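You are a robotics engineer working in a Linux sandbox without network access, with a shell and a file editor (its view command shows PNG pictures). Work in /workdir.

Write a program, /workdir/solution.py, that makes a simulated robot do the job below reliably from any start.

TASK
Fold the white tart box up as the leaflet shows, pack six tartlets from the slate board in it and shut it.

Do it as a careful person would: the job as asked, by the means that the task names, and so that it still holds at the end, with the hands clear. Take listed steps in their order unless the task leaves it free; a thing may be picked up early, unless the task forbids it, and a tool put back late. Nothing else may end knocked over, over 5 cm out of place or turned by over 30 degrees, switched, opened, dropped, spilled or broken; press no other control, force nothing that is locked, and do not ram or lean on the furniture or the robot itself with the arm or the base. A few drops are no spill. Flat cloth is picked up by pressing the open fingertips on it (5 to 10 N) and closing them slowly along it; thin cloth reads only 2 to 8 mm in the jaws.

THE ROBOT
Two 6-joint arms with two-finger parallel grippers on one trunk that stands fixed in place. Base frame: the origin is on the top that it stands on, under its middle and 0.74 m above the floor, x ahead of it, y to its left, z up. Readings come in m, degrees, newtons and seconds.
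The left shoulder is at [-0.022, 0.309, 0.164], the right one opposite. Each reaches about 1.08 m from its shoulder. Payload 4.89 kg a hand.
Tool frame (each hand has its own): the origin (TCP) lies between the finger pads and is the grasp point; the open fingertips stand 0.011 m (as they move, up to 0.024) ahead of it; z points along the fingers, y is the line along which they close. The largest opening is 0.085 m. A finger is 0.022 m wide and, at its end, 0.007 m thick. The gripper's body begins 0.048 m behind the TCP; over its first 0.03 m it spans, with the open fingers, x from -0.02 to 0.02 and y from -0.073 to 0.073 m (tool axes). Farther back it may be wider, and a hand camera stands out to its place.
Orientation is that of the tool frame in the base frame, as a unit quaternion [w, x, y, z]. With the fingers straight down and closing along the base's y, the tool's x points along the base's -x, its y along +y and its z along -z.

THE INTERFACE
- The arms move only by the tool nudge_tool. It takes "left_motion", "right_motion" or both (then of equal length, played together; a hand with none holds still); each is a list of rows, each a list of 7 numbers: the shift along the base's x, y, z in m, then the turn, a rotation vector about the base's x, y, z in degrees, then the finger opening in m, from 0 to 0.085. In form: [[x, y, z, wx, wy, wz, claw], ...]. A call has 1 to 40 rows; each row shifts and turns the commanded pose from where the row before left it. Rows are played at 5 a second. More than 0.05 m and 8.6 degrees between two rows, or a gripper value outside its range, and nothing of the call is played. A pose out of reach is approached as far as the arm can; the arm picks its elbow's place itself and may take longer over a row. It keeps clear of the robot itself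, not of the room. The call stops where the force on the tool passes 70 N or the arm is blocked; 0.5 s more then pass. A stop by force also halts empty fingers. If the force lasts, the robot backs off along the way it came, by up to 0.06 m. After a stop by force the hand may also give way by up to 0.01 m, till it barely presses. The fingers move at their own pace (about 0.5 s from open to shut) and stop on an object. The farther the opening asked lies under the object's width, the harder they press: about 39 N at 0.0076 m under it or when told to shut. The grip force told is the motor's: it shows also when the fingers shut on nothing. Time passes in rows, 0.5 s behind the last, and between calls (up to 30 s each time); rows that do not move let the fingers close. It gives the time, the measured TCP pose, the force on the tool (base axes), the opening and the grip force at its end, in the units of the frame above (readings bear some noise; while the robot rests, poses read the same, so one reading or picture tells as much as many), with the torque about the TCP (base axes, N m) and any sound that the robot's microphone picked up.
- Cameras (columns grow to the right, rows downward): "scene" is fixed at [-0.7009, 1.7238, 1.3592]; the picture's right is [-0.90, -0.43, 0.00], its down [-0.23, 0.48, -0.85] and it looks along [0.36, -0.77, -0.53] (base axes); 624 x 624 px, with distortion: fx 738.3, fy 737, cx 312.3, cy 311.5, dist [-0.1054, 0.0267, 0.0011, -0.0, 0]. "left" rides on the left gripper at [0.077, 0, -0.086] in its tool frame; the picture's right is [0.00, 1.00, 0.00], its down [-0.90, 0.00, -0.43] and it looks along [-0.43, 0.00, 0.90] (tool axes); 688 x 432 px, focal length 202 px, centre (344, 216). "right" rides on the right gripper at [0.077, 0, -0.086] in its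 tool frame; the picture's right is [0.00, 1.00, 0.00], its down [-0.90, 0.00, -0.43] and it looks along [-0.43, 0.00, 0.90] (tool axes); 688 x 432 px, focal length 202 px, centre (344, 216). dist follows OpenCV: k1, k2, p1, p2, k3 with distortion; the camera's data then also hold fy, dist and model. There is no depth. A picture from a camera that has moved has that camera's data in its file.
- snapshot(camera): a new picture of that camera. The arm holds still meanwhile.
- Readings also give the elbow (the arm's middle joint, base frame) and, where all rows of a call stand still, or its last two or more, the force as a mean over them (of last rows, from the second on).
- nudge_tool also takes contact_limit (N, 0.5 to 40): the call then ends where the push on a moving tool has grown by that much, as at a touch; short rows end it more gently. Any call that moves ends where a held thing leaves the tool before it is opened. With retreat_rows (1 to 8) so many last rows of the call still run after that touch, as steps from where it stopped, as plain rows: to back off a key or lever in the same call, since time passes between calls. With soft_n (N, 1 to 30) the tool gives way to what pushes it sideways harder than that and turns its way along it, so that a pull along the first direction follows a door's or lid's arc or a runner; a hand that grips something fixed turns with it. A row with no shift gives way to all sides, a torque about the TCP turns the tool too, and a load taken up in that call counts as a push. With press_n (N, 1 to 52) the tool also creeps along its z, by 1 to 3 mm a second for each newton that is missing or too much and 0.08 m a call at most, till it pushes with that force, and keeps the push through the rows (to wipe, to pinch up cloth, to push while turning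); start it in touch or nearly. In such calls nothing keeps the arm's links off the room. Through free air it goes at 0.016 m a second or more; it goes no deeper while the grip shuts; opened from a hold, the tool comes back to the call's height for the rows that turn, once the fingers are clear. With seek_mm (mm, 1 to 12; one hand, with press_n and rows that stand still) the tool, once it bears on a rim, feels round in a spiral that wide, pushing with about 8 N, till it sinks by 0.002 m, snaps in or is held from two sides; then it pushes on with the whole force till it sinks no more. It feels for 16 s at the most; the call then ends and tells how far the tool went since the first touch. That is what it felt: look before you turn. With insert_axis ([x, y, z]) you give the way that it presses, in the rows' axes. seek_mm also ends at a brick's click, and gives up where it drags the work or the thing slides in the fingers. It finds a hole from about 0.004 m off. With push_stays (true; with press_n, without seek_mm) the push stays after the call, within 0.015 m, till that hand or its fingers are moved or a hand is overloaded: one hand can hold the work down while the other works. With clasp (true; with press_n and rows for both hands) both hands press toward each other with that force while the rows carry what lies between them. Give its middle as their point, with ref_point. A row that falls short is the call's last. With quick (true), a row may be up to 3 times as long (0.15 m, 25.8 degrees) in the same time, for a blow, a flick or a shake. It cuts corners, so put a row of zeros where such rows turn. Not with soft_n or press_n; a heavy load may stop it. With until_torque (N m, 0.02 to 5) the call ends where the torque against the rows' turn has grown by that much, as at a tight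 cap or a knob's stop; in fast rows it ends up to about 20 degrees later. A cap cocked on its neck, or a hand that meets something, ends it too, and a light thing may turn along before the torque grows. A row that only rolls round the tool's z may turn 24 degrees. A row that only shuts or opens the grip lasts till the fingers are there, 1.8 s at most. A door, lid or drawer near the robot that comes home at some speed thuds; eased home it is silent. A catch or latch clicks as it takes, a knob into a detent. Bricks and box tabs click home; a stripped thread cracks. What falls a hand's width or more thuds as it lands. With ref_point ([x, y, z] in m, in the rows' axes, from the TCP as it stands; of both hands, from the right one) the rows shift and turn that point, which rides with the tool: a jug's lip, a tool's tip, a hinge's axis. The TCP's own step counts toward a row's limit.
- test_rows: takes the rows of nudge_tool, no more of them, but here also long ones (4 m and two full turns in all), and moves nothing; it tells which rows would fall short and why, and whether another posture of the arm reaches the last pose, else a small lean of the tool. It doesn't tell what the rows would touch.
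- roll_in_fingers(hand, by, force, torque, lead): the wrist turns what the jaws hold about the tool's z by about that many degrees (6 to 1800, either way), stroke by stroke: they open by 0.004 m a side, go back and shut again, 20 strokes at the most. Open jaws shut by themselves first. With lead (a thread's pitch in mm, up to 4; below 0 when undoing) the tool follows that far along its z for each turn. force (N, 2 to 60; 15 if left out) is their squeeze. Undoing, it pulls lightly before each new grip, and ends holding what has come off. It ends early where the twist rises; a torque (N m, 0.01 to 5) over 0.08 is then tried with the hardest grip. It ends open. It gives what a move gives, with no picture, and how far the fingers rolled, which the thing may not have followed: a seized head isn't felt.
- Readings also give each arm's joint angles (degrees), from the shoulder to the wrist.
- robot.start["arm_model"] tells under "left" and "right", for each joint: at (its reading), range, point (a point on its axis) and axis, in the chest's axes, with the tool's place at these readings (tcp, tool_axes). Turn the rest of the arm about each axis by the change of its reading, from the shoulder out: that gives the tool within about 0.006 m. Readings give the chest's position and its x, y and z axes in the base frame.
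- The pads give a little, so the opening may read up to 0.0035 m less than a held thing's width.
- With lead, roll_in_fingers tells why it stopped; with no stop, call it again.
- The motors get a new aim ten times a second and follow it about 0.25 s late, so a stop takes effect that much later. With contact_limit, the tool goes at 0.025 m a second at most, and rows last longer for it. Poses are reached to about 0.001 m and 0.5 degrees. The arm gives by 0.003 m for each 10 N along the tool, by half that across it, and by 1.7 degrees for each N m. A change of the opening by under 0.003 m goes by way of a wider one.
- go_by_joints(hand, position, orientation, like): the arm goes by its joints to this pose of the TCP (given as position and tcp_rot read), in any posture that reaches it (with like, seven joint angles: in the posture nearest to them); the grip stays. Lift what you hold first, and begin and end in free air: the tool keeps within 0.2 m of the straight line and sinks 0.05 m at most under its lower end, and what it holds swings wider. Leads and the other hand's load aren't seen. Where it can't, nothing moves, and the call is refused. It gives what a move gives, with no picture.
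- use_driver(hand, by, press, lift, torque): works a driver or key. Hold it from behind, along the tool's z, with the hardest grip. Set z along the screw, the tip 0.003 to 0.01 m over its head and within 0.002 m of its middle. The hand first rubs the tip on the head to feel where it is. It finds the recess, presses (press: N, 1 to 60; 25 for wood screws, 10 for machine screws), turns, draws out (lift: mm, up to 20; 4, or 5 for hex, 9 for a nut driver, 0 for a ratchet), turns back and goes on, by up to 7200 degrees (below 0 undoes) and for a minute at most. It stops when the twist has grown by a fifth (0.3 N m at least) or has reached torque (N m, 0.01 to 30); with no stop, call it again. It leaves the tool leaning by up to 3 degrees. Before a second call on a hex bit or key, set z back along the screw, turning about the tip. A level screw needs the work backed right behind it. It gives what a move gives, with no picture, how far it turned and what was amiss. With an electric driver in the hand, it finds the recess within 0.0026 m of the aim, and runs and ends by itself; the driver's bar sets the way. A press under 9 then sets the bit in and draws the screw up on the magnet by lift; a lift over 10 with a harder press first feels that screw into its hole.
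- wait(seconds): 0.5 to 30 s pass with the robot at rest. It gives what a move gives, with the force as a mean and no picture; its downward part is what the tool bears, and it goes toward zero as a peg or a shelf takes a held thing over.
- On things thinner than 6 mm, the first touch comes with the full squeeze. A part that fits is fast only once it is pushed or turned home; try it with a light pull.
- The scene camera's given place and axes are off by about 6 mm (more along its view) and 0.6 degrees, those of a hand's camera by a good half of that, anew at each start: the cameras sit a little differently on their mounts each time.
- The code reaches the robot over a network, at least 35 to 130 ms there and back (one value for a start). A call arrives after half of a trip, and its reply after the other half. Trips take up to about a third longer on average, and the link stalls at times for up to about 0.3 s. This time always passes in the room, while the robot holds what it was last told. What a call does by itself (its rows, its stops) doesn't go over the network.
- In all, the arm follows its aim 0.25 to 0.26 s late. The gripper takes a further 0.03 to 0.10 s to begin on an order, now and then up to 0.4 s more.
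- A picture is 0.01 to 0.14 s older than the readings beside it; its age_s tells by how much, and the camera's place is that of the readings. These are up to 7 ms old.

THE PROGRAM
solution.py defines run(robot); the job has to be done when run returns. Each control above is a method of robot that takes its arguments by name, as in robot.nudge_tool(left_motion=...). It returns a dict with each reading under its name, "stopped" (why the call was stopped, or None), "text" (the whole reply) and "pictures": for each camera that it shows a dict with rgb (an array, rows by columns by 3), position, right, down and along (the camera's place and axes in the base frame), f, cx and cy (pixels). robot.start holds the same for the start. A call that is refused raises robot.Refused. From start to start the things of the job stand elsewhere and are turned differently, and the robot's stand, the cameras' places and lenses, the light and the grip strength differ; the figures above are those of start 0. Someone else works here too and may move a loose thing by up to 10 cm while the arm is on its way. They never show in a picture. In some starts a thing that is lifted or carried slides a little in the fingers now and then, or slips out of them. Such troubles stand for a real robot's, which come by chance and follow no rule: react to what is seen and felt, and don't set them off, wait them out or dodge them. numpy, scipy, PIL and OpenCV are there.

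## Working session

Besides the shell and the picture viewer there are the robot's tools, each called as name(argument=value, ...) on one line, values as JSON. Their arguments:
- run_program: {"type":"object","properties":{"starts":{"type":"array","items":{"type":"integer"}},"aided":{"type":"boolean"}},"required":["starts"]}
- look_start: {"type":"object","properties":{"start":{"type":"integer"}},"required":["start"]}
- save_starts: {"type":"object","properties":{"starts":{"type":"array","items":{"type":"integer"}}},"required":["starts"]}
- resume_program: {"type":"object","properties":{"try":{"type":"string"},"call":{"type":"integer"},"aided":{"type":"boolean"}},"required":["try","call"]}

Start 0 reads:
time_s: 0.0
left_position: [0.5505, -0.1084, 0.2603]
left_tcp_rot: [0.0, 0.0, 1.0, 0.0]
left_ft_force: [0.7, -0.6, -0.2]
left_wrist_torque: [0.01, 0.0, 0.0]
left_grip_width: 0.0852
left_gripper_force: 0.0
left_joint angles: [36.4, 30.7, 0.0, 63.2, 93.9, 90.0, 36.4]
left_elbow: [0.2302, 0.2827, 0.5285]
right_position: [0.4727, -0.5835, 0.3236]
right_tcp_rot: [0.0, -0.001, 1.0, -0.001]
right_ft_force: [-0.2, 0.5, -0.4]
right_wrist_torque: [0.0, 0.02, 0.01]
right_grip_width: 0.085
right_gripper_force: 0.1
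right_joint angles: [-39.1, -9.3, 0.0, 101.9, 92.7, 90.1, -39.2]
right_elbow: [0.0093, -0.3698, 0.5823]
chest position: [0.0001, 0.0, 0.164]
chest axes: [[1.0, 0.0, 0.0], [0.0, 1.0, 0.0], [0.0, 0.0, 1.0]]
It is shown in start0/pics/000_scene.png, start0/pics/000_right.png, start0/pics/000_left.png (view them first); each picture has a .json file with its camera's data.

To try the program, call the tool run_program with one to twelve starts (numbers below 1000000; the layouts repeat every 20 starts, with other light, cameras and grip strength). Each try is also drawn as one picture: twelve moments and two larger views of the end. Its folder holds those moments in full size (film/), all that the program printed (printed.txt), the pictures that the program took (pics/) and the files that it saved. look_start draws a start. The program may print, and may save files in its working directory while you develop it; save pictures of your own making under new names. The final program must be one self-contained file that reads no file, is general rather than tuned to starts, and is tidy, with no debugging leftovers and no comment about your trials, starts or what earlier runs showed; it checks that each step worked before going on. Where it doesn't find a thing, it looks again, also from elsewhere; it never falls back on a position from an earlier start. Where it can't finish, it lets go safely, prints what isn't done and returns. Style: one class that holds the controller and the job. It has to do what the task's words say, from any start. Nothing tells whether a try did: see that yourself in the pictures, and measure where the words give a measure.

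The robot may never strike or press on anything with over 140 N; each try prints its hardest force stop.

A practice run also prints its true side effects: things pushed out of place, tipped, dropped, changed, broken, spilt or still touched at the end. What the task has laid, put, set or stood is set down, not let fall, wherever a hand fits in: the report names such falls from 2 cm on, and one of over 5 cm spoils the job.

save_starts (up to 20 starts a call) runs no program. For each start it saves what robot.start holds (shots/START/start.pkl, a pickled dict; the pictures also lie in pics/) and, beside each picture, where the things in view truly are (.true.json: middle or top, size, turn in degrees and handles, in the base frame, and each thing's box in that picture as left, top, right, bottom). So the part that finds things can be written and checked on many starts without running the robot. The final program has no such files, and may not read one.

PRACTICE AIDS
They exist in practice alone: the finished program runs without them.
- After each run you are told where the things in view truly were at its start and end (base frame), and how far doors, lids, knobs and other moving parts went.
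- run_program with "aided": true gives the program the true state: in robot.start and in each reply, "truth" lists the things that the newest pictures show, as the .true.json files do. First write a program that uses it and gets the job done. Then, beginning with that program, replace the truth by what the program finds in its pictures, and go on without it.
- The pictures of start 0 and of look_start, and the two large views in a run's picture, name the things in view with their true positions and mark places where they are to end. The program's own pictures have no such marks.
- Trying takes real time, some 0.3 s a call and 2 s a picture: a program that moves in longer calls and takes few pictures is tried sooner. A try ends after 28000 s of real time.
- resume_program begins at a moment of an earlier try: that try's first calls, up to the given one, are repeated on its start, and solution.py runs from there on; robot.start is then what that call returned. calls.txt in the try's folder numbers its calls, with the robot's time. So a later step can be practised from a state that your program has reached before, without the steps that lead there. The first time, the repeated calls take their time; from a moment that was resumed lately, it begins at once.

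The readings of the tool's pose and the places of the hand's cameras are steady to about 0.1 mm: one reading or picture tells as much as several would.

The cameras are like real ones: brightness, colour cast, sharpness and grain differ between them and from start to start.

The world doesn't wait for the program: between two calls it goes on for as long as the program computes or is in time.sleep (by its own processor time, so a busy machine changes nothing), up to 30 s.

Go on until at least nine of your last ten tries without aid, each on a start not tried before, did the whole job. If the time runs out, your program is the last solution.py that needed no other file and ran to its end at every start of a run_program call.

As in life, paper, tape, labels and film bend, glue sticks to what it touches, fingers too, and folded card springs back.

```bash
cd /workdir; ls -laR . | head -50; cat start0/pics/*.json
```

```text
.:
total 16
drwxr-xr-x  4 agent agent 4096 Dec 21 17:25 .
drwxr-xr-x 22 root  root  4096 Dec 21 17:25 ..
drwxr-xr-x  2 agent agent 4096 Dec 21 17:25 pics
drwxr-xr-x  3 agent agent 4096 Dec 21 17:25 start0

./pics:
total 8
drwxr-xr-x 2 agent agent 4096 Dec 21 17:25 .
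drwxr-xr-x 4 agent agent 4096 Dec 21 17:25 ..

./start0:
total 12
drwxr-xr-x 3 agent agent 4096 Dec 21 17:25 .
drwxr-xr-x 4 agent agent 4096 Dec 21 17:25 ..
drwxr-xr-x 2 agent agent 4096 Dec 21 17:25 pics

./start0/pics:
total 1132
drwxr-xr-x 2 agent agent   4096 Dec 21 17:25 .
drwxr-xr-x 3 agent agent   4096 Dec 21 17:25 ..
-rw-r--r-- 1 agent agent    196 Jan  1  1970 000_left.json
-rw-r--r-- 1 agent agent 334674 Jan  1  1970 000_left.png
-rw-r--r-- 1 agent agent    196 Jan  1  1970 000_right.json
-rw-r--r-- 1 agent agent 328301 Jan  1  1970 000_right.png
-rw-r--r-- 1 agent agent    276 Jan  1  1970 000_scene.json
-rw-r--r-- 1 agent agent 469851 Jan  1  1970 000_scene.png
{"position": [0.4746, -0.1073, 0.3479], "right": [-0.0007, 1.0, 0.0004], "down": [0.9036, 0.0005, 0.4285], "along": [0.4285, 0.0007, -0.9036], "f": 201.7, "cx": 344.0, "cy": 216.0, "age_s": 0.048}{"position": [0.3964, -0.584, 0.4086], "right": [-0.002, 1.0, -0.0018], "down": [0.9032, 0.0025, 0.4292], "along": [0.4292, -0.0008, -0.9032], "f": 201.7, "cx": 344.0, "cy": 216.0, "age_s": 0.023}{"position": [-0.7009, 1.7238, 1.3592], "right": [-0.9041, -0.4273, 0.0], "down": [-0.2262, 0.4785, -0.8485], "along": [0.3626, -0.7671, -0.5292], "f": 738.3, "cx": 312.3, "cy": 311.5, "fy": 737.0, "dist": [-0.1054, 0.0267, 0.0011, -0.0, 0], "model": "radial", "age_s": 0.114}
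```

View /workdir/start0/pics/000_scene.png

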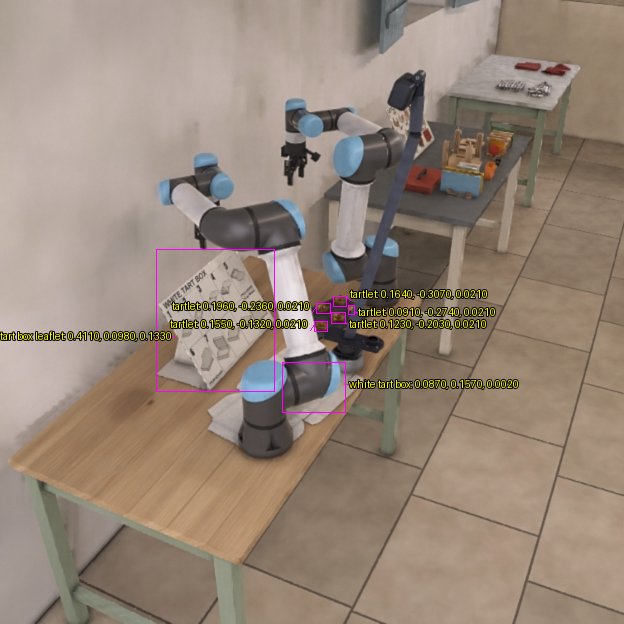

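View /workdir/start0/pics/000_right.png

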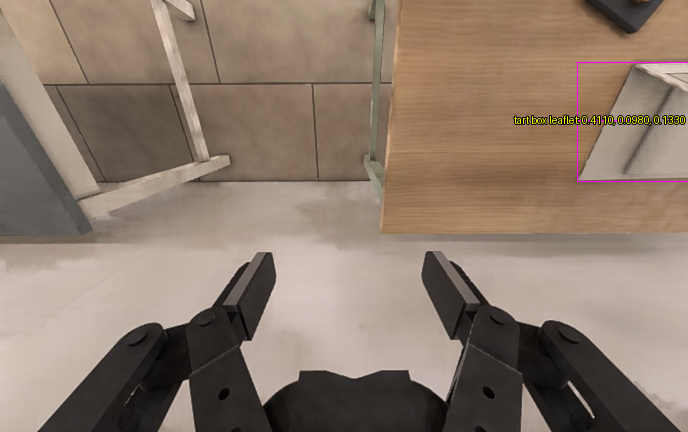

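View /workdir/start0/pics/000_left.png

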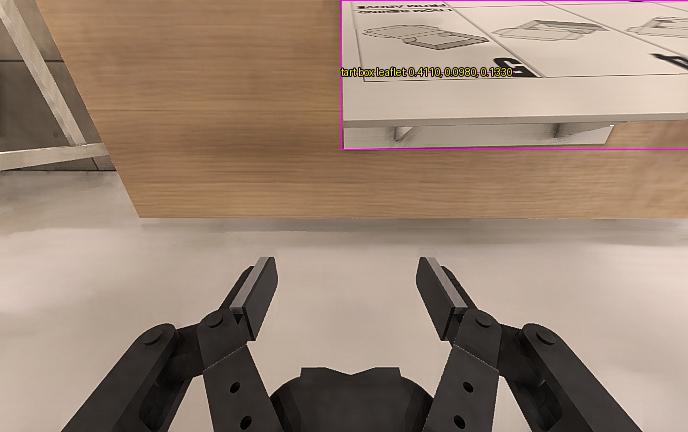

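save_starts(starts=[0,1,2,3,4,5,6,7,8,9,10,11,12,13,14,15,16,17,18,19])

```text
shots/0: start.pkl, pics/000_scene.true.json, pics/000_right.true.json, pics/000_left.true.json
shots/1: start.pkl, pics/000_scene.true.json, pics/000_right.true.json, pics/000_left.true.json
shots/2: start.pkl, pics/000_scene.true.json, pics/000_right.true.json, pics/000_left.true.json
shots/3: start.pkl, pics/000_scene.true.json, pics/000_right.true.json, pics/000_left.true.json
shots/4: start.pkl, pics/000_scene.true.json, pics/000_right.true.json, pics/000_left.true.json
shots/5: start.pkl, pics/000_scene.true.json, pics/000_right.true.json, pics/000_left.true.json
shots/6: start.pkl, pics/000_scene.true.json, pics/000_right.true.json, pics/000_left.true.json
shots/7: start.pkl, pics/000_scene.true.json, pics/000_right.true.json, pics/000_left.true.json
shots/8: start.pkl, pics/000_scene.true.json, pics/000_right.true.json, pics/000_left.true.json
shots/9: start.pkl, pics/000_scene.true.json, pics/000_right.true.json, pics/000_left.true.json
shots/10: start.pkl, pics/000_scene.true.json, pics/000_right.true.json, pics/000_left.true.json
shots/11: start.pkl, pics/000_scene.true.json, pics/000_right.true.json, pics/000_left.true.json
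shots/12: start.pkl, pics/000_scene.true.json, pics/000_right.true.json, pics/000_left.true.json
shots/13: start.pkl, pics/000_scene.true.json, pics/000_right.true.json, pics/000_left.true.json
shots/14: start.pkl, pics/000_scene.true.json, pics/000_right.true.json, pics/000_left.true.json
shots/15: start.pkl, pics/000_scene.true.json, pics/000_right.true.json, pics/000_left.true.json
shots/16: start.pkl, pics/000_scene.true.json, pics/000_right.true.json, pics/000_left.true.json
shots/17: start.pkl, pics/000_scene.true.json, pics/000_right.true.json, pics/000_left.true.json
shots/18: start.pkl, pics/000_scene.true.json, pics/000_right.true.json, pics/000_left.true.json
shots/19: start.pkl, pics/000_scene.true.json, pics/000_right.true.json, pics/000_left.true.json
```

```bash
cd /workdir; ls shots/0 shots/0/pics; cat shots/0/pics/*.true.json; python3 -c "
import pickle
d=pickle.load(open('shots/0/start.pkl','rb'))
for k,v in d.items():
    if k!='pictures': print(k,':',v)
print({k:{a:(b if a!='rgb' else b.shape) for a,b in v.items()} for k,v in d['pictures'].items()})
"; nproc; free -g; python3 -c "import numpy,scipy,cv2,PIL;print(numpy.__version__,scipy.__version__,cv2.__version__,PIL.__version__)"; pip list 2>/dev/null
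```

```text
shots/0:
pics
start.pkl

shots/0/pics:
000_left.json
000_left.png
000_left.true.json
000_right.json
000_right.png
000_right.true.json
000_scene.json
000_scene.png
000_scene.true.json
{"time_s": 0.0, "things": [{"name": "white tart box", "centre": [0.087, 0.157, 0.002], "size": [0.213, 0.163, 0.003], "yaw": -10.0, "tilt": 0, "foot_top_z": [0.0, 0.003]}, {"name": "tartlet", "centre": [0.091, -0.274, 0.021], "size": [0.048, 0.047, 0.018], "yaw": -24.0, "tilt": 0, "foot_top_z": [0.012, 0.03]}, {"name": "tartlet", "centre": [0.123, -0.203, 0.021], "size": [0.048, 0.047, 0.018], "yaw": 70.0, "tilt": 0, "foot_top_z": [0.012, 0.03]}, {"name": "tartlet", "centre": [0.164, -0.307, 0.021], "size": [0.048, 0.047, 0.018], "yaw": 23.0, "tilt": 0, "foot_top_z": [0.012, 0.03]}, {"name": "tartlet", "centre": [0.196, -0.236, 0.021], "size": [0.048, 0.047, 0.018], "yaw": 117.0, "tilt": 0, "foot_top_z": [0.012, 0.03]}, {"name": "tartlet", "centre": [0.155, -0.132, 0.021], "size": [0.048, 0.047, 0.018], "yaw": 164.0, "tilt": 0, "foot_top_z": [0.012, 0.03]}, {"name": "tart box leaflet", "centre": [0.411, 0.098, 0.133], "size": [0.42, 0.193, 0.265], "yaw": -89.0, "tilt": 0, "foot_top_z": [0.0, 0.265], "box": [341, 0, 688, 149]}]}{"time_s": 0.0, "things": [{"name": "white tart box", "centre": [0.087, 0.157, 0.002], "size": [0.213, 0.163, 0.003], "yaw": -10.0, "tilt": 0, "foot_top_z": [0.0, 0.003]}, {"name": "tartlet", "centre": [0.091, -0.274, 0.021], "size": [0.048, 0.047, 0.018], "yaw": -24.0, "tilt": 0, "foot_top_z": [0.012, 0.03]}, {"name": "tartlet", "centre": [0.123, -0.203, 0.021], "size": [0.048, 0.047, 0.018], "yaw": 70.0, "tilt": 0, "foot_top_z": [0.012, 0.03]}, {"name": "tartlet", "centre": [0.164, -0.307, 0.021], "size": [0.048, 0.047, 0.018], "yaw": 23.0, "tilt": 0, "foot_top_z":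 [0.012, 0.03]}, {"name": "tartlet", "centre": [0.196, -0.236, 0.021], "size": [0.048, 0.047, 0.018], "yaw": 117.0, "tilt": 0, "foot_top_z": [0.012, 0.03]}, {"name": "tartlet", "centre": [0.155, -0.132, 0.021], "size": [0.048, 0.047, 0.018], "yaw": 164.0, "tilt": 0, "foot_top_z": [0.012, 0.03]}, {"name": "tart box leaflet", "centre": [0.411, 0.098, 0.133], "size": [0.42, 0.193, 0.265], "yaw": -89.0, "tilt": 0, "foot_top_z": [0.0, 0.265], "box": [577, 62, 688, 181]}]}{"time_s": 0.0, "things": [{"name": "white tart box", "centre": [0.087, 0.157, 0.002], "size": [0.213, 0.163, 0.003], "yaw": -10.0, "tilt": 0, "foot_top_z": [0.0, 0.003], "box": [282, 362, 345, 412]}, {"name": "tartlet", "centre": [0.091, -0.274, 0.021], "size": [0.048, 0.047, 0.018], "yaw": -24.0, "tilt": 0, "foot_top_z": [0.012, 0.03], "box": [348, 305, 354, 314]}, {"name": "tartlet", "centre": [0.123, -0.203, 0.021], "size": [0.048, 0.047, 0.018], "yaw": 70.0, "tilt": 0, "foot_top_z": [0.012, 0.03], "box": [331, 312, 345, 323]}, {"name": "tartlet", "centre": [0.164, -0.307, 0.021], "size": [0.048, 0.047, 0.018], "yaw": 23.0, "tilt": 0, "foot_top_z": [0.012, 0.03], "box": [333, 296, 346, 306]}, {"name": "tartlet", "centre": [0.196, -0.236, 0.021], "size": [0.048, 0.047, 0.018], "yaw": 117.0, "tilt": 0, "foot_top_z": [0.012, 0.03], "box": [316, 303, 330, 313]}, {"name": "tartlet", "centre": [0.155, -0.132, 0.021], "size": [0.048, 0.047, 0.018], "yaw": 164.0, "tilt": 0, "foot_top_z": [0.012, 0.03], "box": [314, 321, 327, 331]}, {"name": "tart box leaflet", "centre": [0.411, 0.098, 0.133], "size": [0.42, 0.193, 0.265], "yaw": -89.0, "tilt": 0, "foot_top_z": [0.0, 0.265], "box": [156, 249, 274, 391]}]}stopped : None
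text : time_s: 0.0
left_position: [0.5505, -0.1084, 0.2603]
left_tcp_rot: [0.0, 0.0, 1.0, 0.0]
left_ft_force: [0.7, -0.6, -0.2]
left_wrist_torque: [0.01, 0.0, 0.0]
left_grip_width: 0.0852
left_gripper_force: 0.0
left_joint angles: [36.4, 30.7, 0.0, 63.2, 93.9, 90.0, 36.4]
left_elbow: [0.2302, 0.2827, 0.5285]
right_position: [0.4727, -0.5835, 0.3236]
right_tcp_rot: [0.0, -0.001, 1.0, -0.001]
right_ft_force: [-0.2, 0.5, -0.4]
right_wrist_torque: [0.0, 0.02, 0.01]
right_grip_width: 0.085
right_gripper_force: 0.1
right_joint angles: [-39.1, -9.3, 0.0, 101.9, 92.7, 90.1, -39.2]
right_elbow: [0.0093, -0.3698, 0.5823]
chest position: [0.0001, 0.0, 0.164]
chest axes: [[1.0, 0.0, 0.0], [0.0, 1.0, 0.0], [0.0, 0.0, 1.0]]
time_s : 0.0
left_position : [0.5505, -0.1084, 0.2603]
left_tcp_rot : [0.0, 0.0, 1.0, 0.0]
left_ft_force : [0.7, -0.6, -0.2]
left_wrist_torque : [0.01, 0.0, 0.0]
left_grip_width : 0.0852
left_gripper_force : 0.0
left_joint angles : [36.4, 30.7, 0.0, 63.2, 93.9, 90.0, 36.4]
left_elbow : [0.2302, 0.2827, 0.5285]
right_position : [0.4727, -0.5835, 0.3236]
right_tcp_rot : [0.0, -0.001, 1.0, -0.001]
right_ft_force : [-0.2, 0.5, -0.4]
right_wrist_torque : [0.0, 0.02, 0.01]
right_grip_width : 0.085
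right_gripper_force : 0.1
right_joint angles : [-39.1, -9.3, 0.0, 101.9, 92.7, 90.1, -39.2]
right_elbow : [0.0093, -0.3698, 0.5823]
chest position : [0.0001, 0.0, 0.164]
chest axes : [[1.0, 0.0, 0.0], [0.0, 1.0, 0.0], [0.0, 0.0, 1.0]]
arm_model : {'left': {'at': [36.4, 30.72, 0.0, 63.23, 93.94, 89.99, 36.41], 'range': [[-170.0, 170.0], [-95.0, 112.0], [0.0, 0.0], [2.0, 164.0], [-66.0, 273.0], [-170.0, 170.0], [-175.0, 175.0]], 'point': [[0.06, 0.42, 0.0], [-0.0219, 0.3089, 0.0], [-0.0219, 0.3089, 0.0], [0.2306, 0.2855, 0.3654], [0.5454, 0.0535, 0.3384], [0.47, -0.0488, 0.3384], [0.5505, -0.1081, 0.2384]], 'axis': [[0.0, 0.0, -1.0], [0.5934, 0.8049, 0.0], [0.0, 0.0, 0.0], [0.5934, 0.8049, 0.0], [-0.5934, -0.8049, 0.0], [0.8049, -0.5934, -0.0001], [0.0002, 0.0001, 1.0]], 'slides': [False, False, False, False, False, False, False], 'tcp': [0.5505, -0.1081, 0.0964], 'tool_axes': [[-1.0, -0.0002, 0.0002], [-0.0002, 1.0, -0.0001], [-0.0002, -0.0001, -1.0]]}, 'right': {'at': [-39.15, -9.3, 0.0, 101.93, 92.73, 90.06, -39.2], 'range': [[-170.0, 170.0], [-95.0, 112.0], [0.0, 0.0], [2.0, 164.0], [-66.0, 273.0], [-170.0, 170.0], [-175.0, 175.0]], 'point': [[0.06, -0.42, 0.0], [0.1471, -0.313, 0.0], [0.1471, -0.313, 0.0], [0.0112, -0.3712, 0.4195], [0.3149, -0.6184, 0.4015], [0.395, -0.52, 0.4015], [0.4727, -0.5833, 0.3016]], 'axis': [[0.0, 0.0, 1.0], [0.6313, 0.7755, 0.0], [0.0, 0.0, 0.0], [0.6313, 0.7755, 0.0], [-0.6313, -0.7755, 0.0], [-0.7755, 0.6313, -0.0017], [0.0007, -0.0019, -1.0]], 'slides': [False, False, False, False, False, False, False], 'tcp': [0.4728, -0.5836, 0.1596], 'tool_axes': [[-1.0, -0.001, -0.0007], [-0.001, 1.0, -0.0019], [0.0007, -0.0019, -1.0]]}}
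{'scene': {'position': array([-0.7009,  1.7238,  1.3592]), 'right': array([-0.9041, -0.4273,  0.    ]), 'down': array([-0.2262,  0.4785, -0.8485]), 'along': array([ 0.3626, -0.7671, -0.5292]), 'f': 738.3, 'cx': 312.3, 'cy': 311.5, 'fy': 737.0, 'dist': array([-0.1054,  0.0267,  0.0011, -0.    ,  0.    ]), 'model': 'radial', 'age_s': 0.114, 'rgb': (624, 624, 3)}, 'right': {'position': array([ 0.3964, -0.584 ,  0.4086]), 'right': array([-0.002 ,  1.    , -0.0018]), 'down': array([0.9032, 0.0025, 0.4292]), 'along': array([ 4.292e-01, -8.000e-04, -9.032e-01]), 'f': 201.7, 'cx': 344.0, 'cy': 216.0, 'age_s': 0.023, 'rgb': (432, 688, 3)}, 'left': {'position': array([ 0.4746, -0.1073,  0.3479]), 'right': array([-7.e-04,  1.e+00,  4.e-04]), 'down': array([9.036e-01, 5.000e-04, 4.285e-01]), 'along': array([ 4.285e-01,  7.000e-04, -9.036e-01]), 'f': 201.7, 'cx': 344.0, 'cy': 216.0, 'age_s': 0.048, 'rgb': (432, 688, 3)}}
2
               total        used        free      shared  buff/cache   available
Mem:               3           0           3           0           0           3
Swap:              0           0           0
2.3.5 1.16.1 4.12.0 12.3.0
```

```bash
cd /workdir; python3 -c "
from PIL import Image
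import numpy as np
for g in range(2):
    ims=[Image.open(f'shots/{i}/pics/000_scene.png').convert('RGB') for i in range(g*10,g*10+10)]
    W=Image.new('RGB',(5*400,2*400))
    for i,im in enumerate(ims):
        W.paste(im.resize((400,400)),((i%5)*400,(i//5)*400))
    W.save(f'/tmp/scenes{g}.png')
"
```

```text
(no output)
```

View /tmp/scenes0.png

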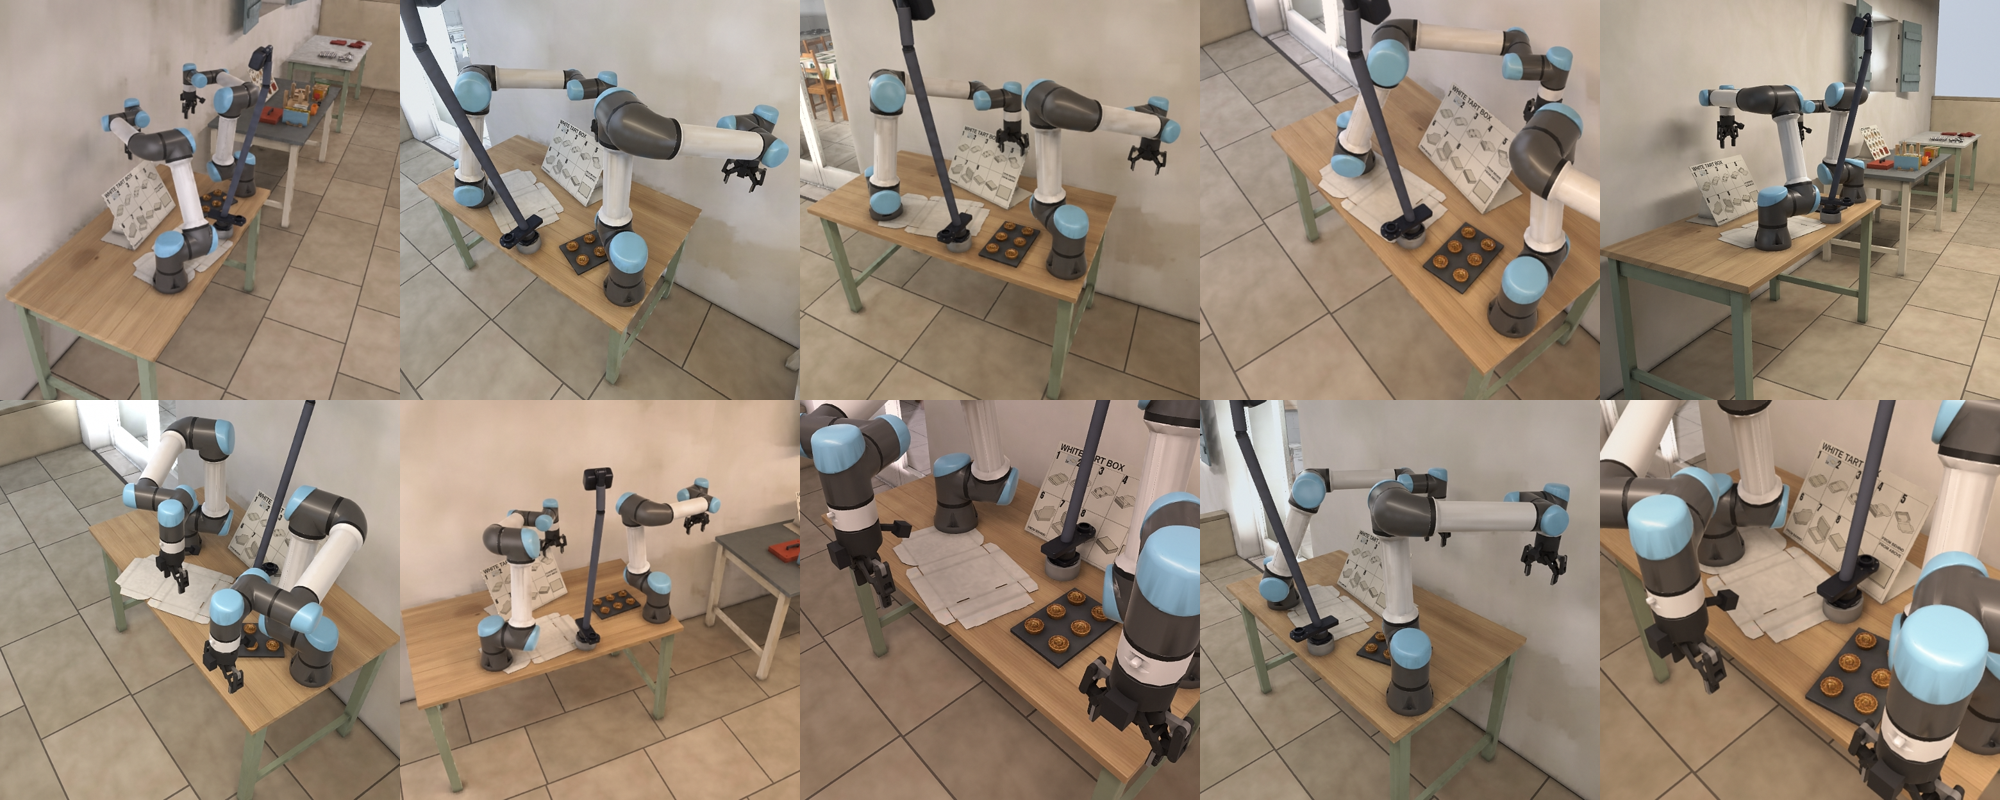

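View /tmp/scenes1.png

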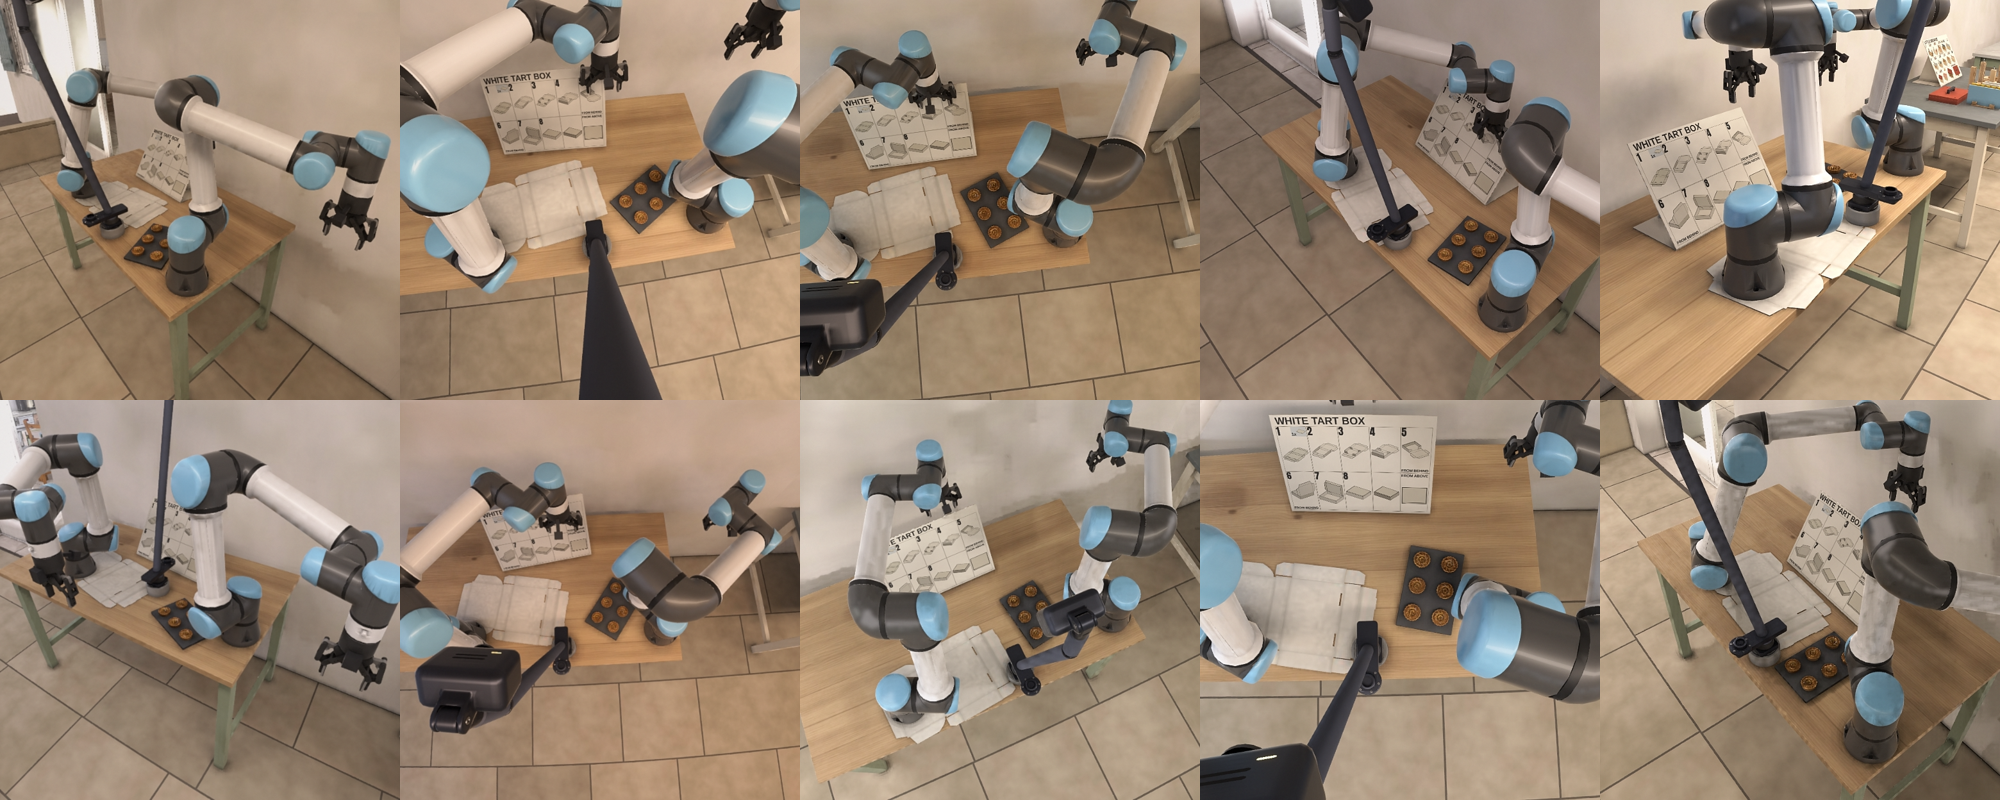

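```bash
cd /workdir; python3 -c "
import pickle,json
for i in range(20):
    d=pickle.load(open(f'shots/{i}/start.pkl','rb'))
    T={}
    for c in ('scene','left','right'):
        for t in json.load(open(f'shots/{i}/pics/000_{c}.true.json'))['things']:
            T[(t['name'],tuple(t['centre']))]=t
    print(i,'L',d['left_position'],'R',d['right_position'],'chest',d['chest position'], 'base',d['arm_model']['left']['point'][0],d['arm_model']['right']['point'][0],'cam',d['pictures']['scene']['position'])
    n=0
    for t in T.values():
        if t['name']=='tartlet': n+=1; continue
        print('    ',t['name'],t['centre'],t['size'],t['yaw'])
    print('    tartlets',n,[t['centre'][:2] for t in T.values() if t['name']=='tartlet'],[t['size'] for t in T.values() if t['name']=='tartlet'][:1])
"
```

```text
0 L [0.5505, -0.1084, 0.2603] R [0.4727, -0.5835, 0.3236] chest [0.0001, 0.0, 0.164] base [0.06, 0.42, 0.0] [0.06, -0.42, 0.0] cam [-0.7009  1.7238  1.3592]
     white tart box [0.087, 0.157, 0.002] [0.213, 0.163, 0.003] -10.0
     tart box leaflet [0.411, 0.098, 0.133] [0.42, 0.193, 0.265] -89.0
    tartlets 5 [[0.091, -0.274], [0.123, -0.203], [0.164, -0.307], [0.196, -0.236], [0.155, -0.132]] [[0.048, 0.047, 0.018]]Traceback (most recent call last):
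  File "<string>", line 8, in <module>
    T[(t['name'],tuple(t['centre']))]=t
                       ~^^^^^^^^^^
KeyError: 'centre'
```

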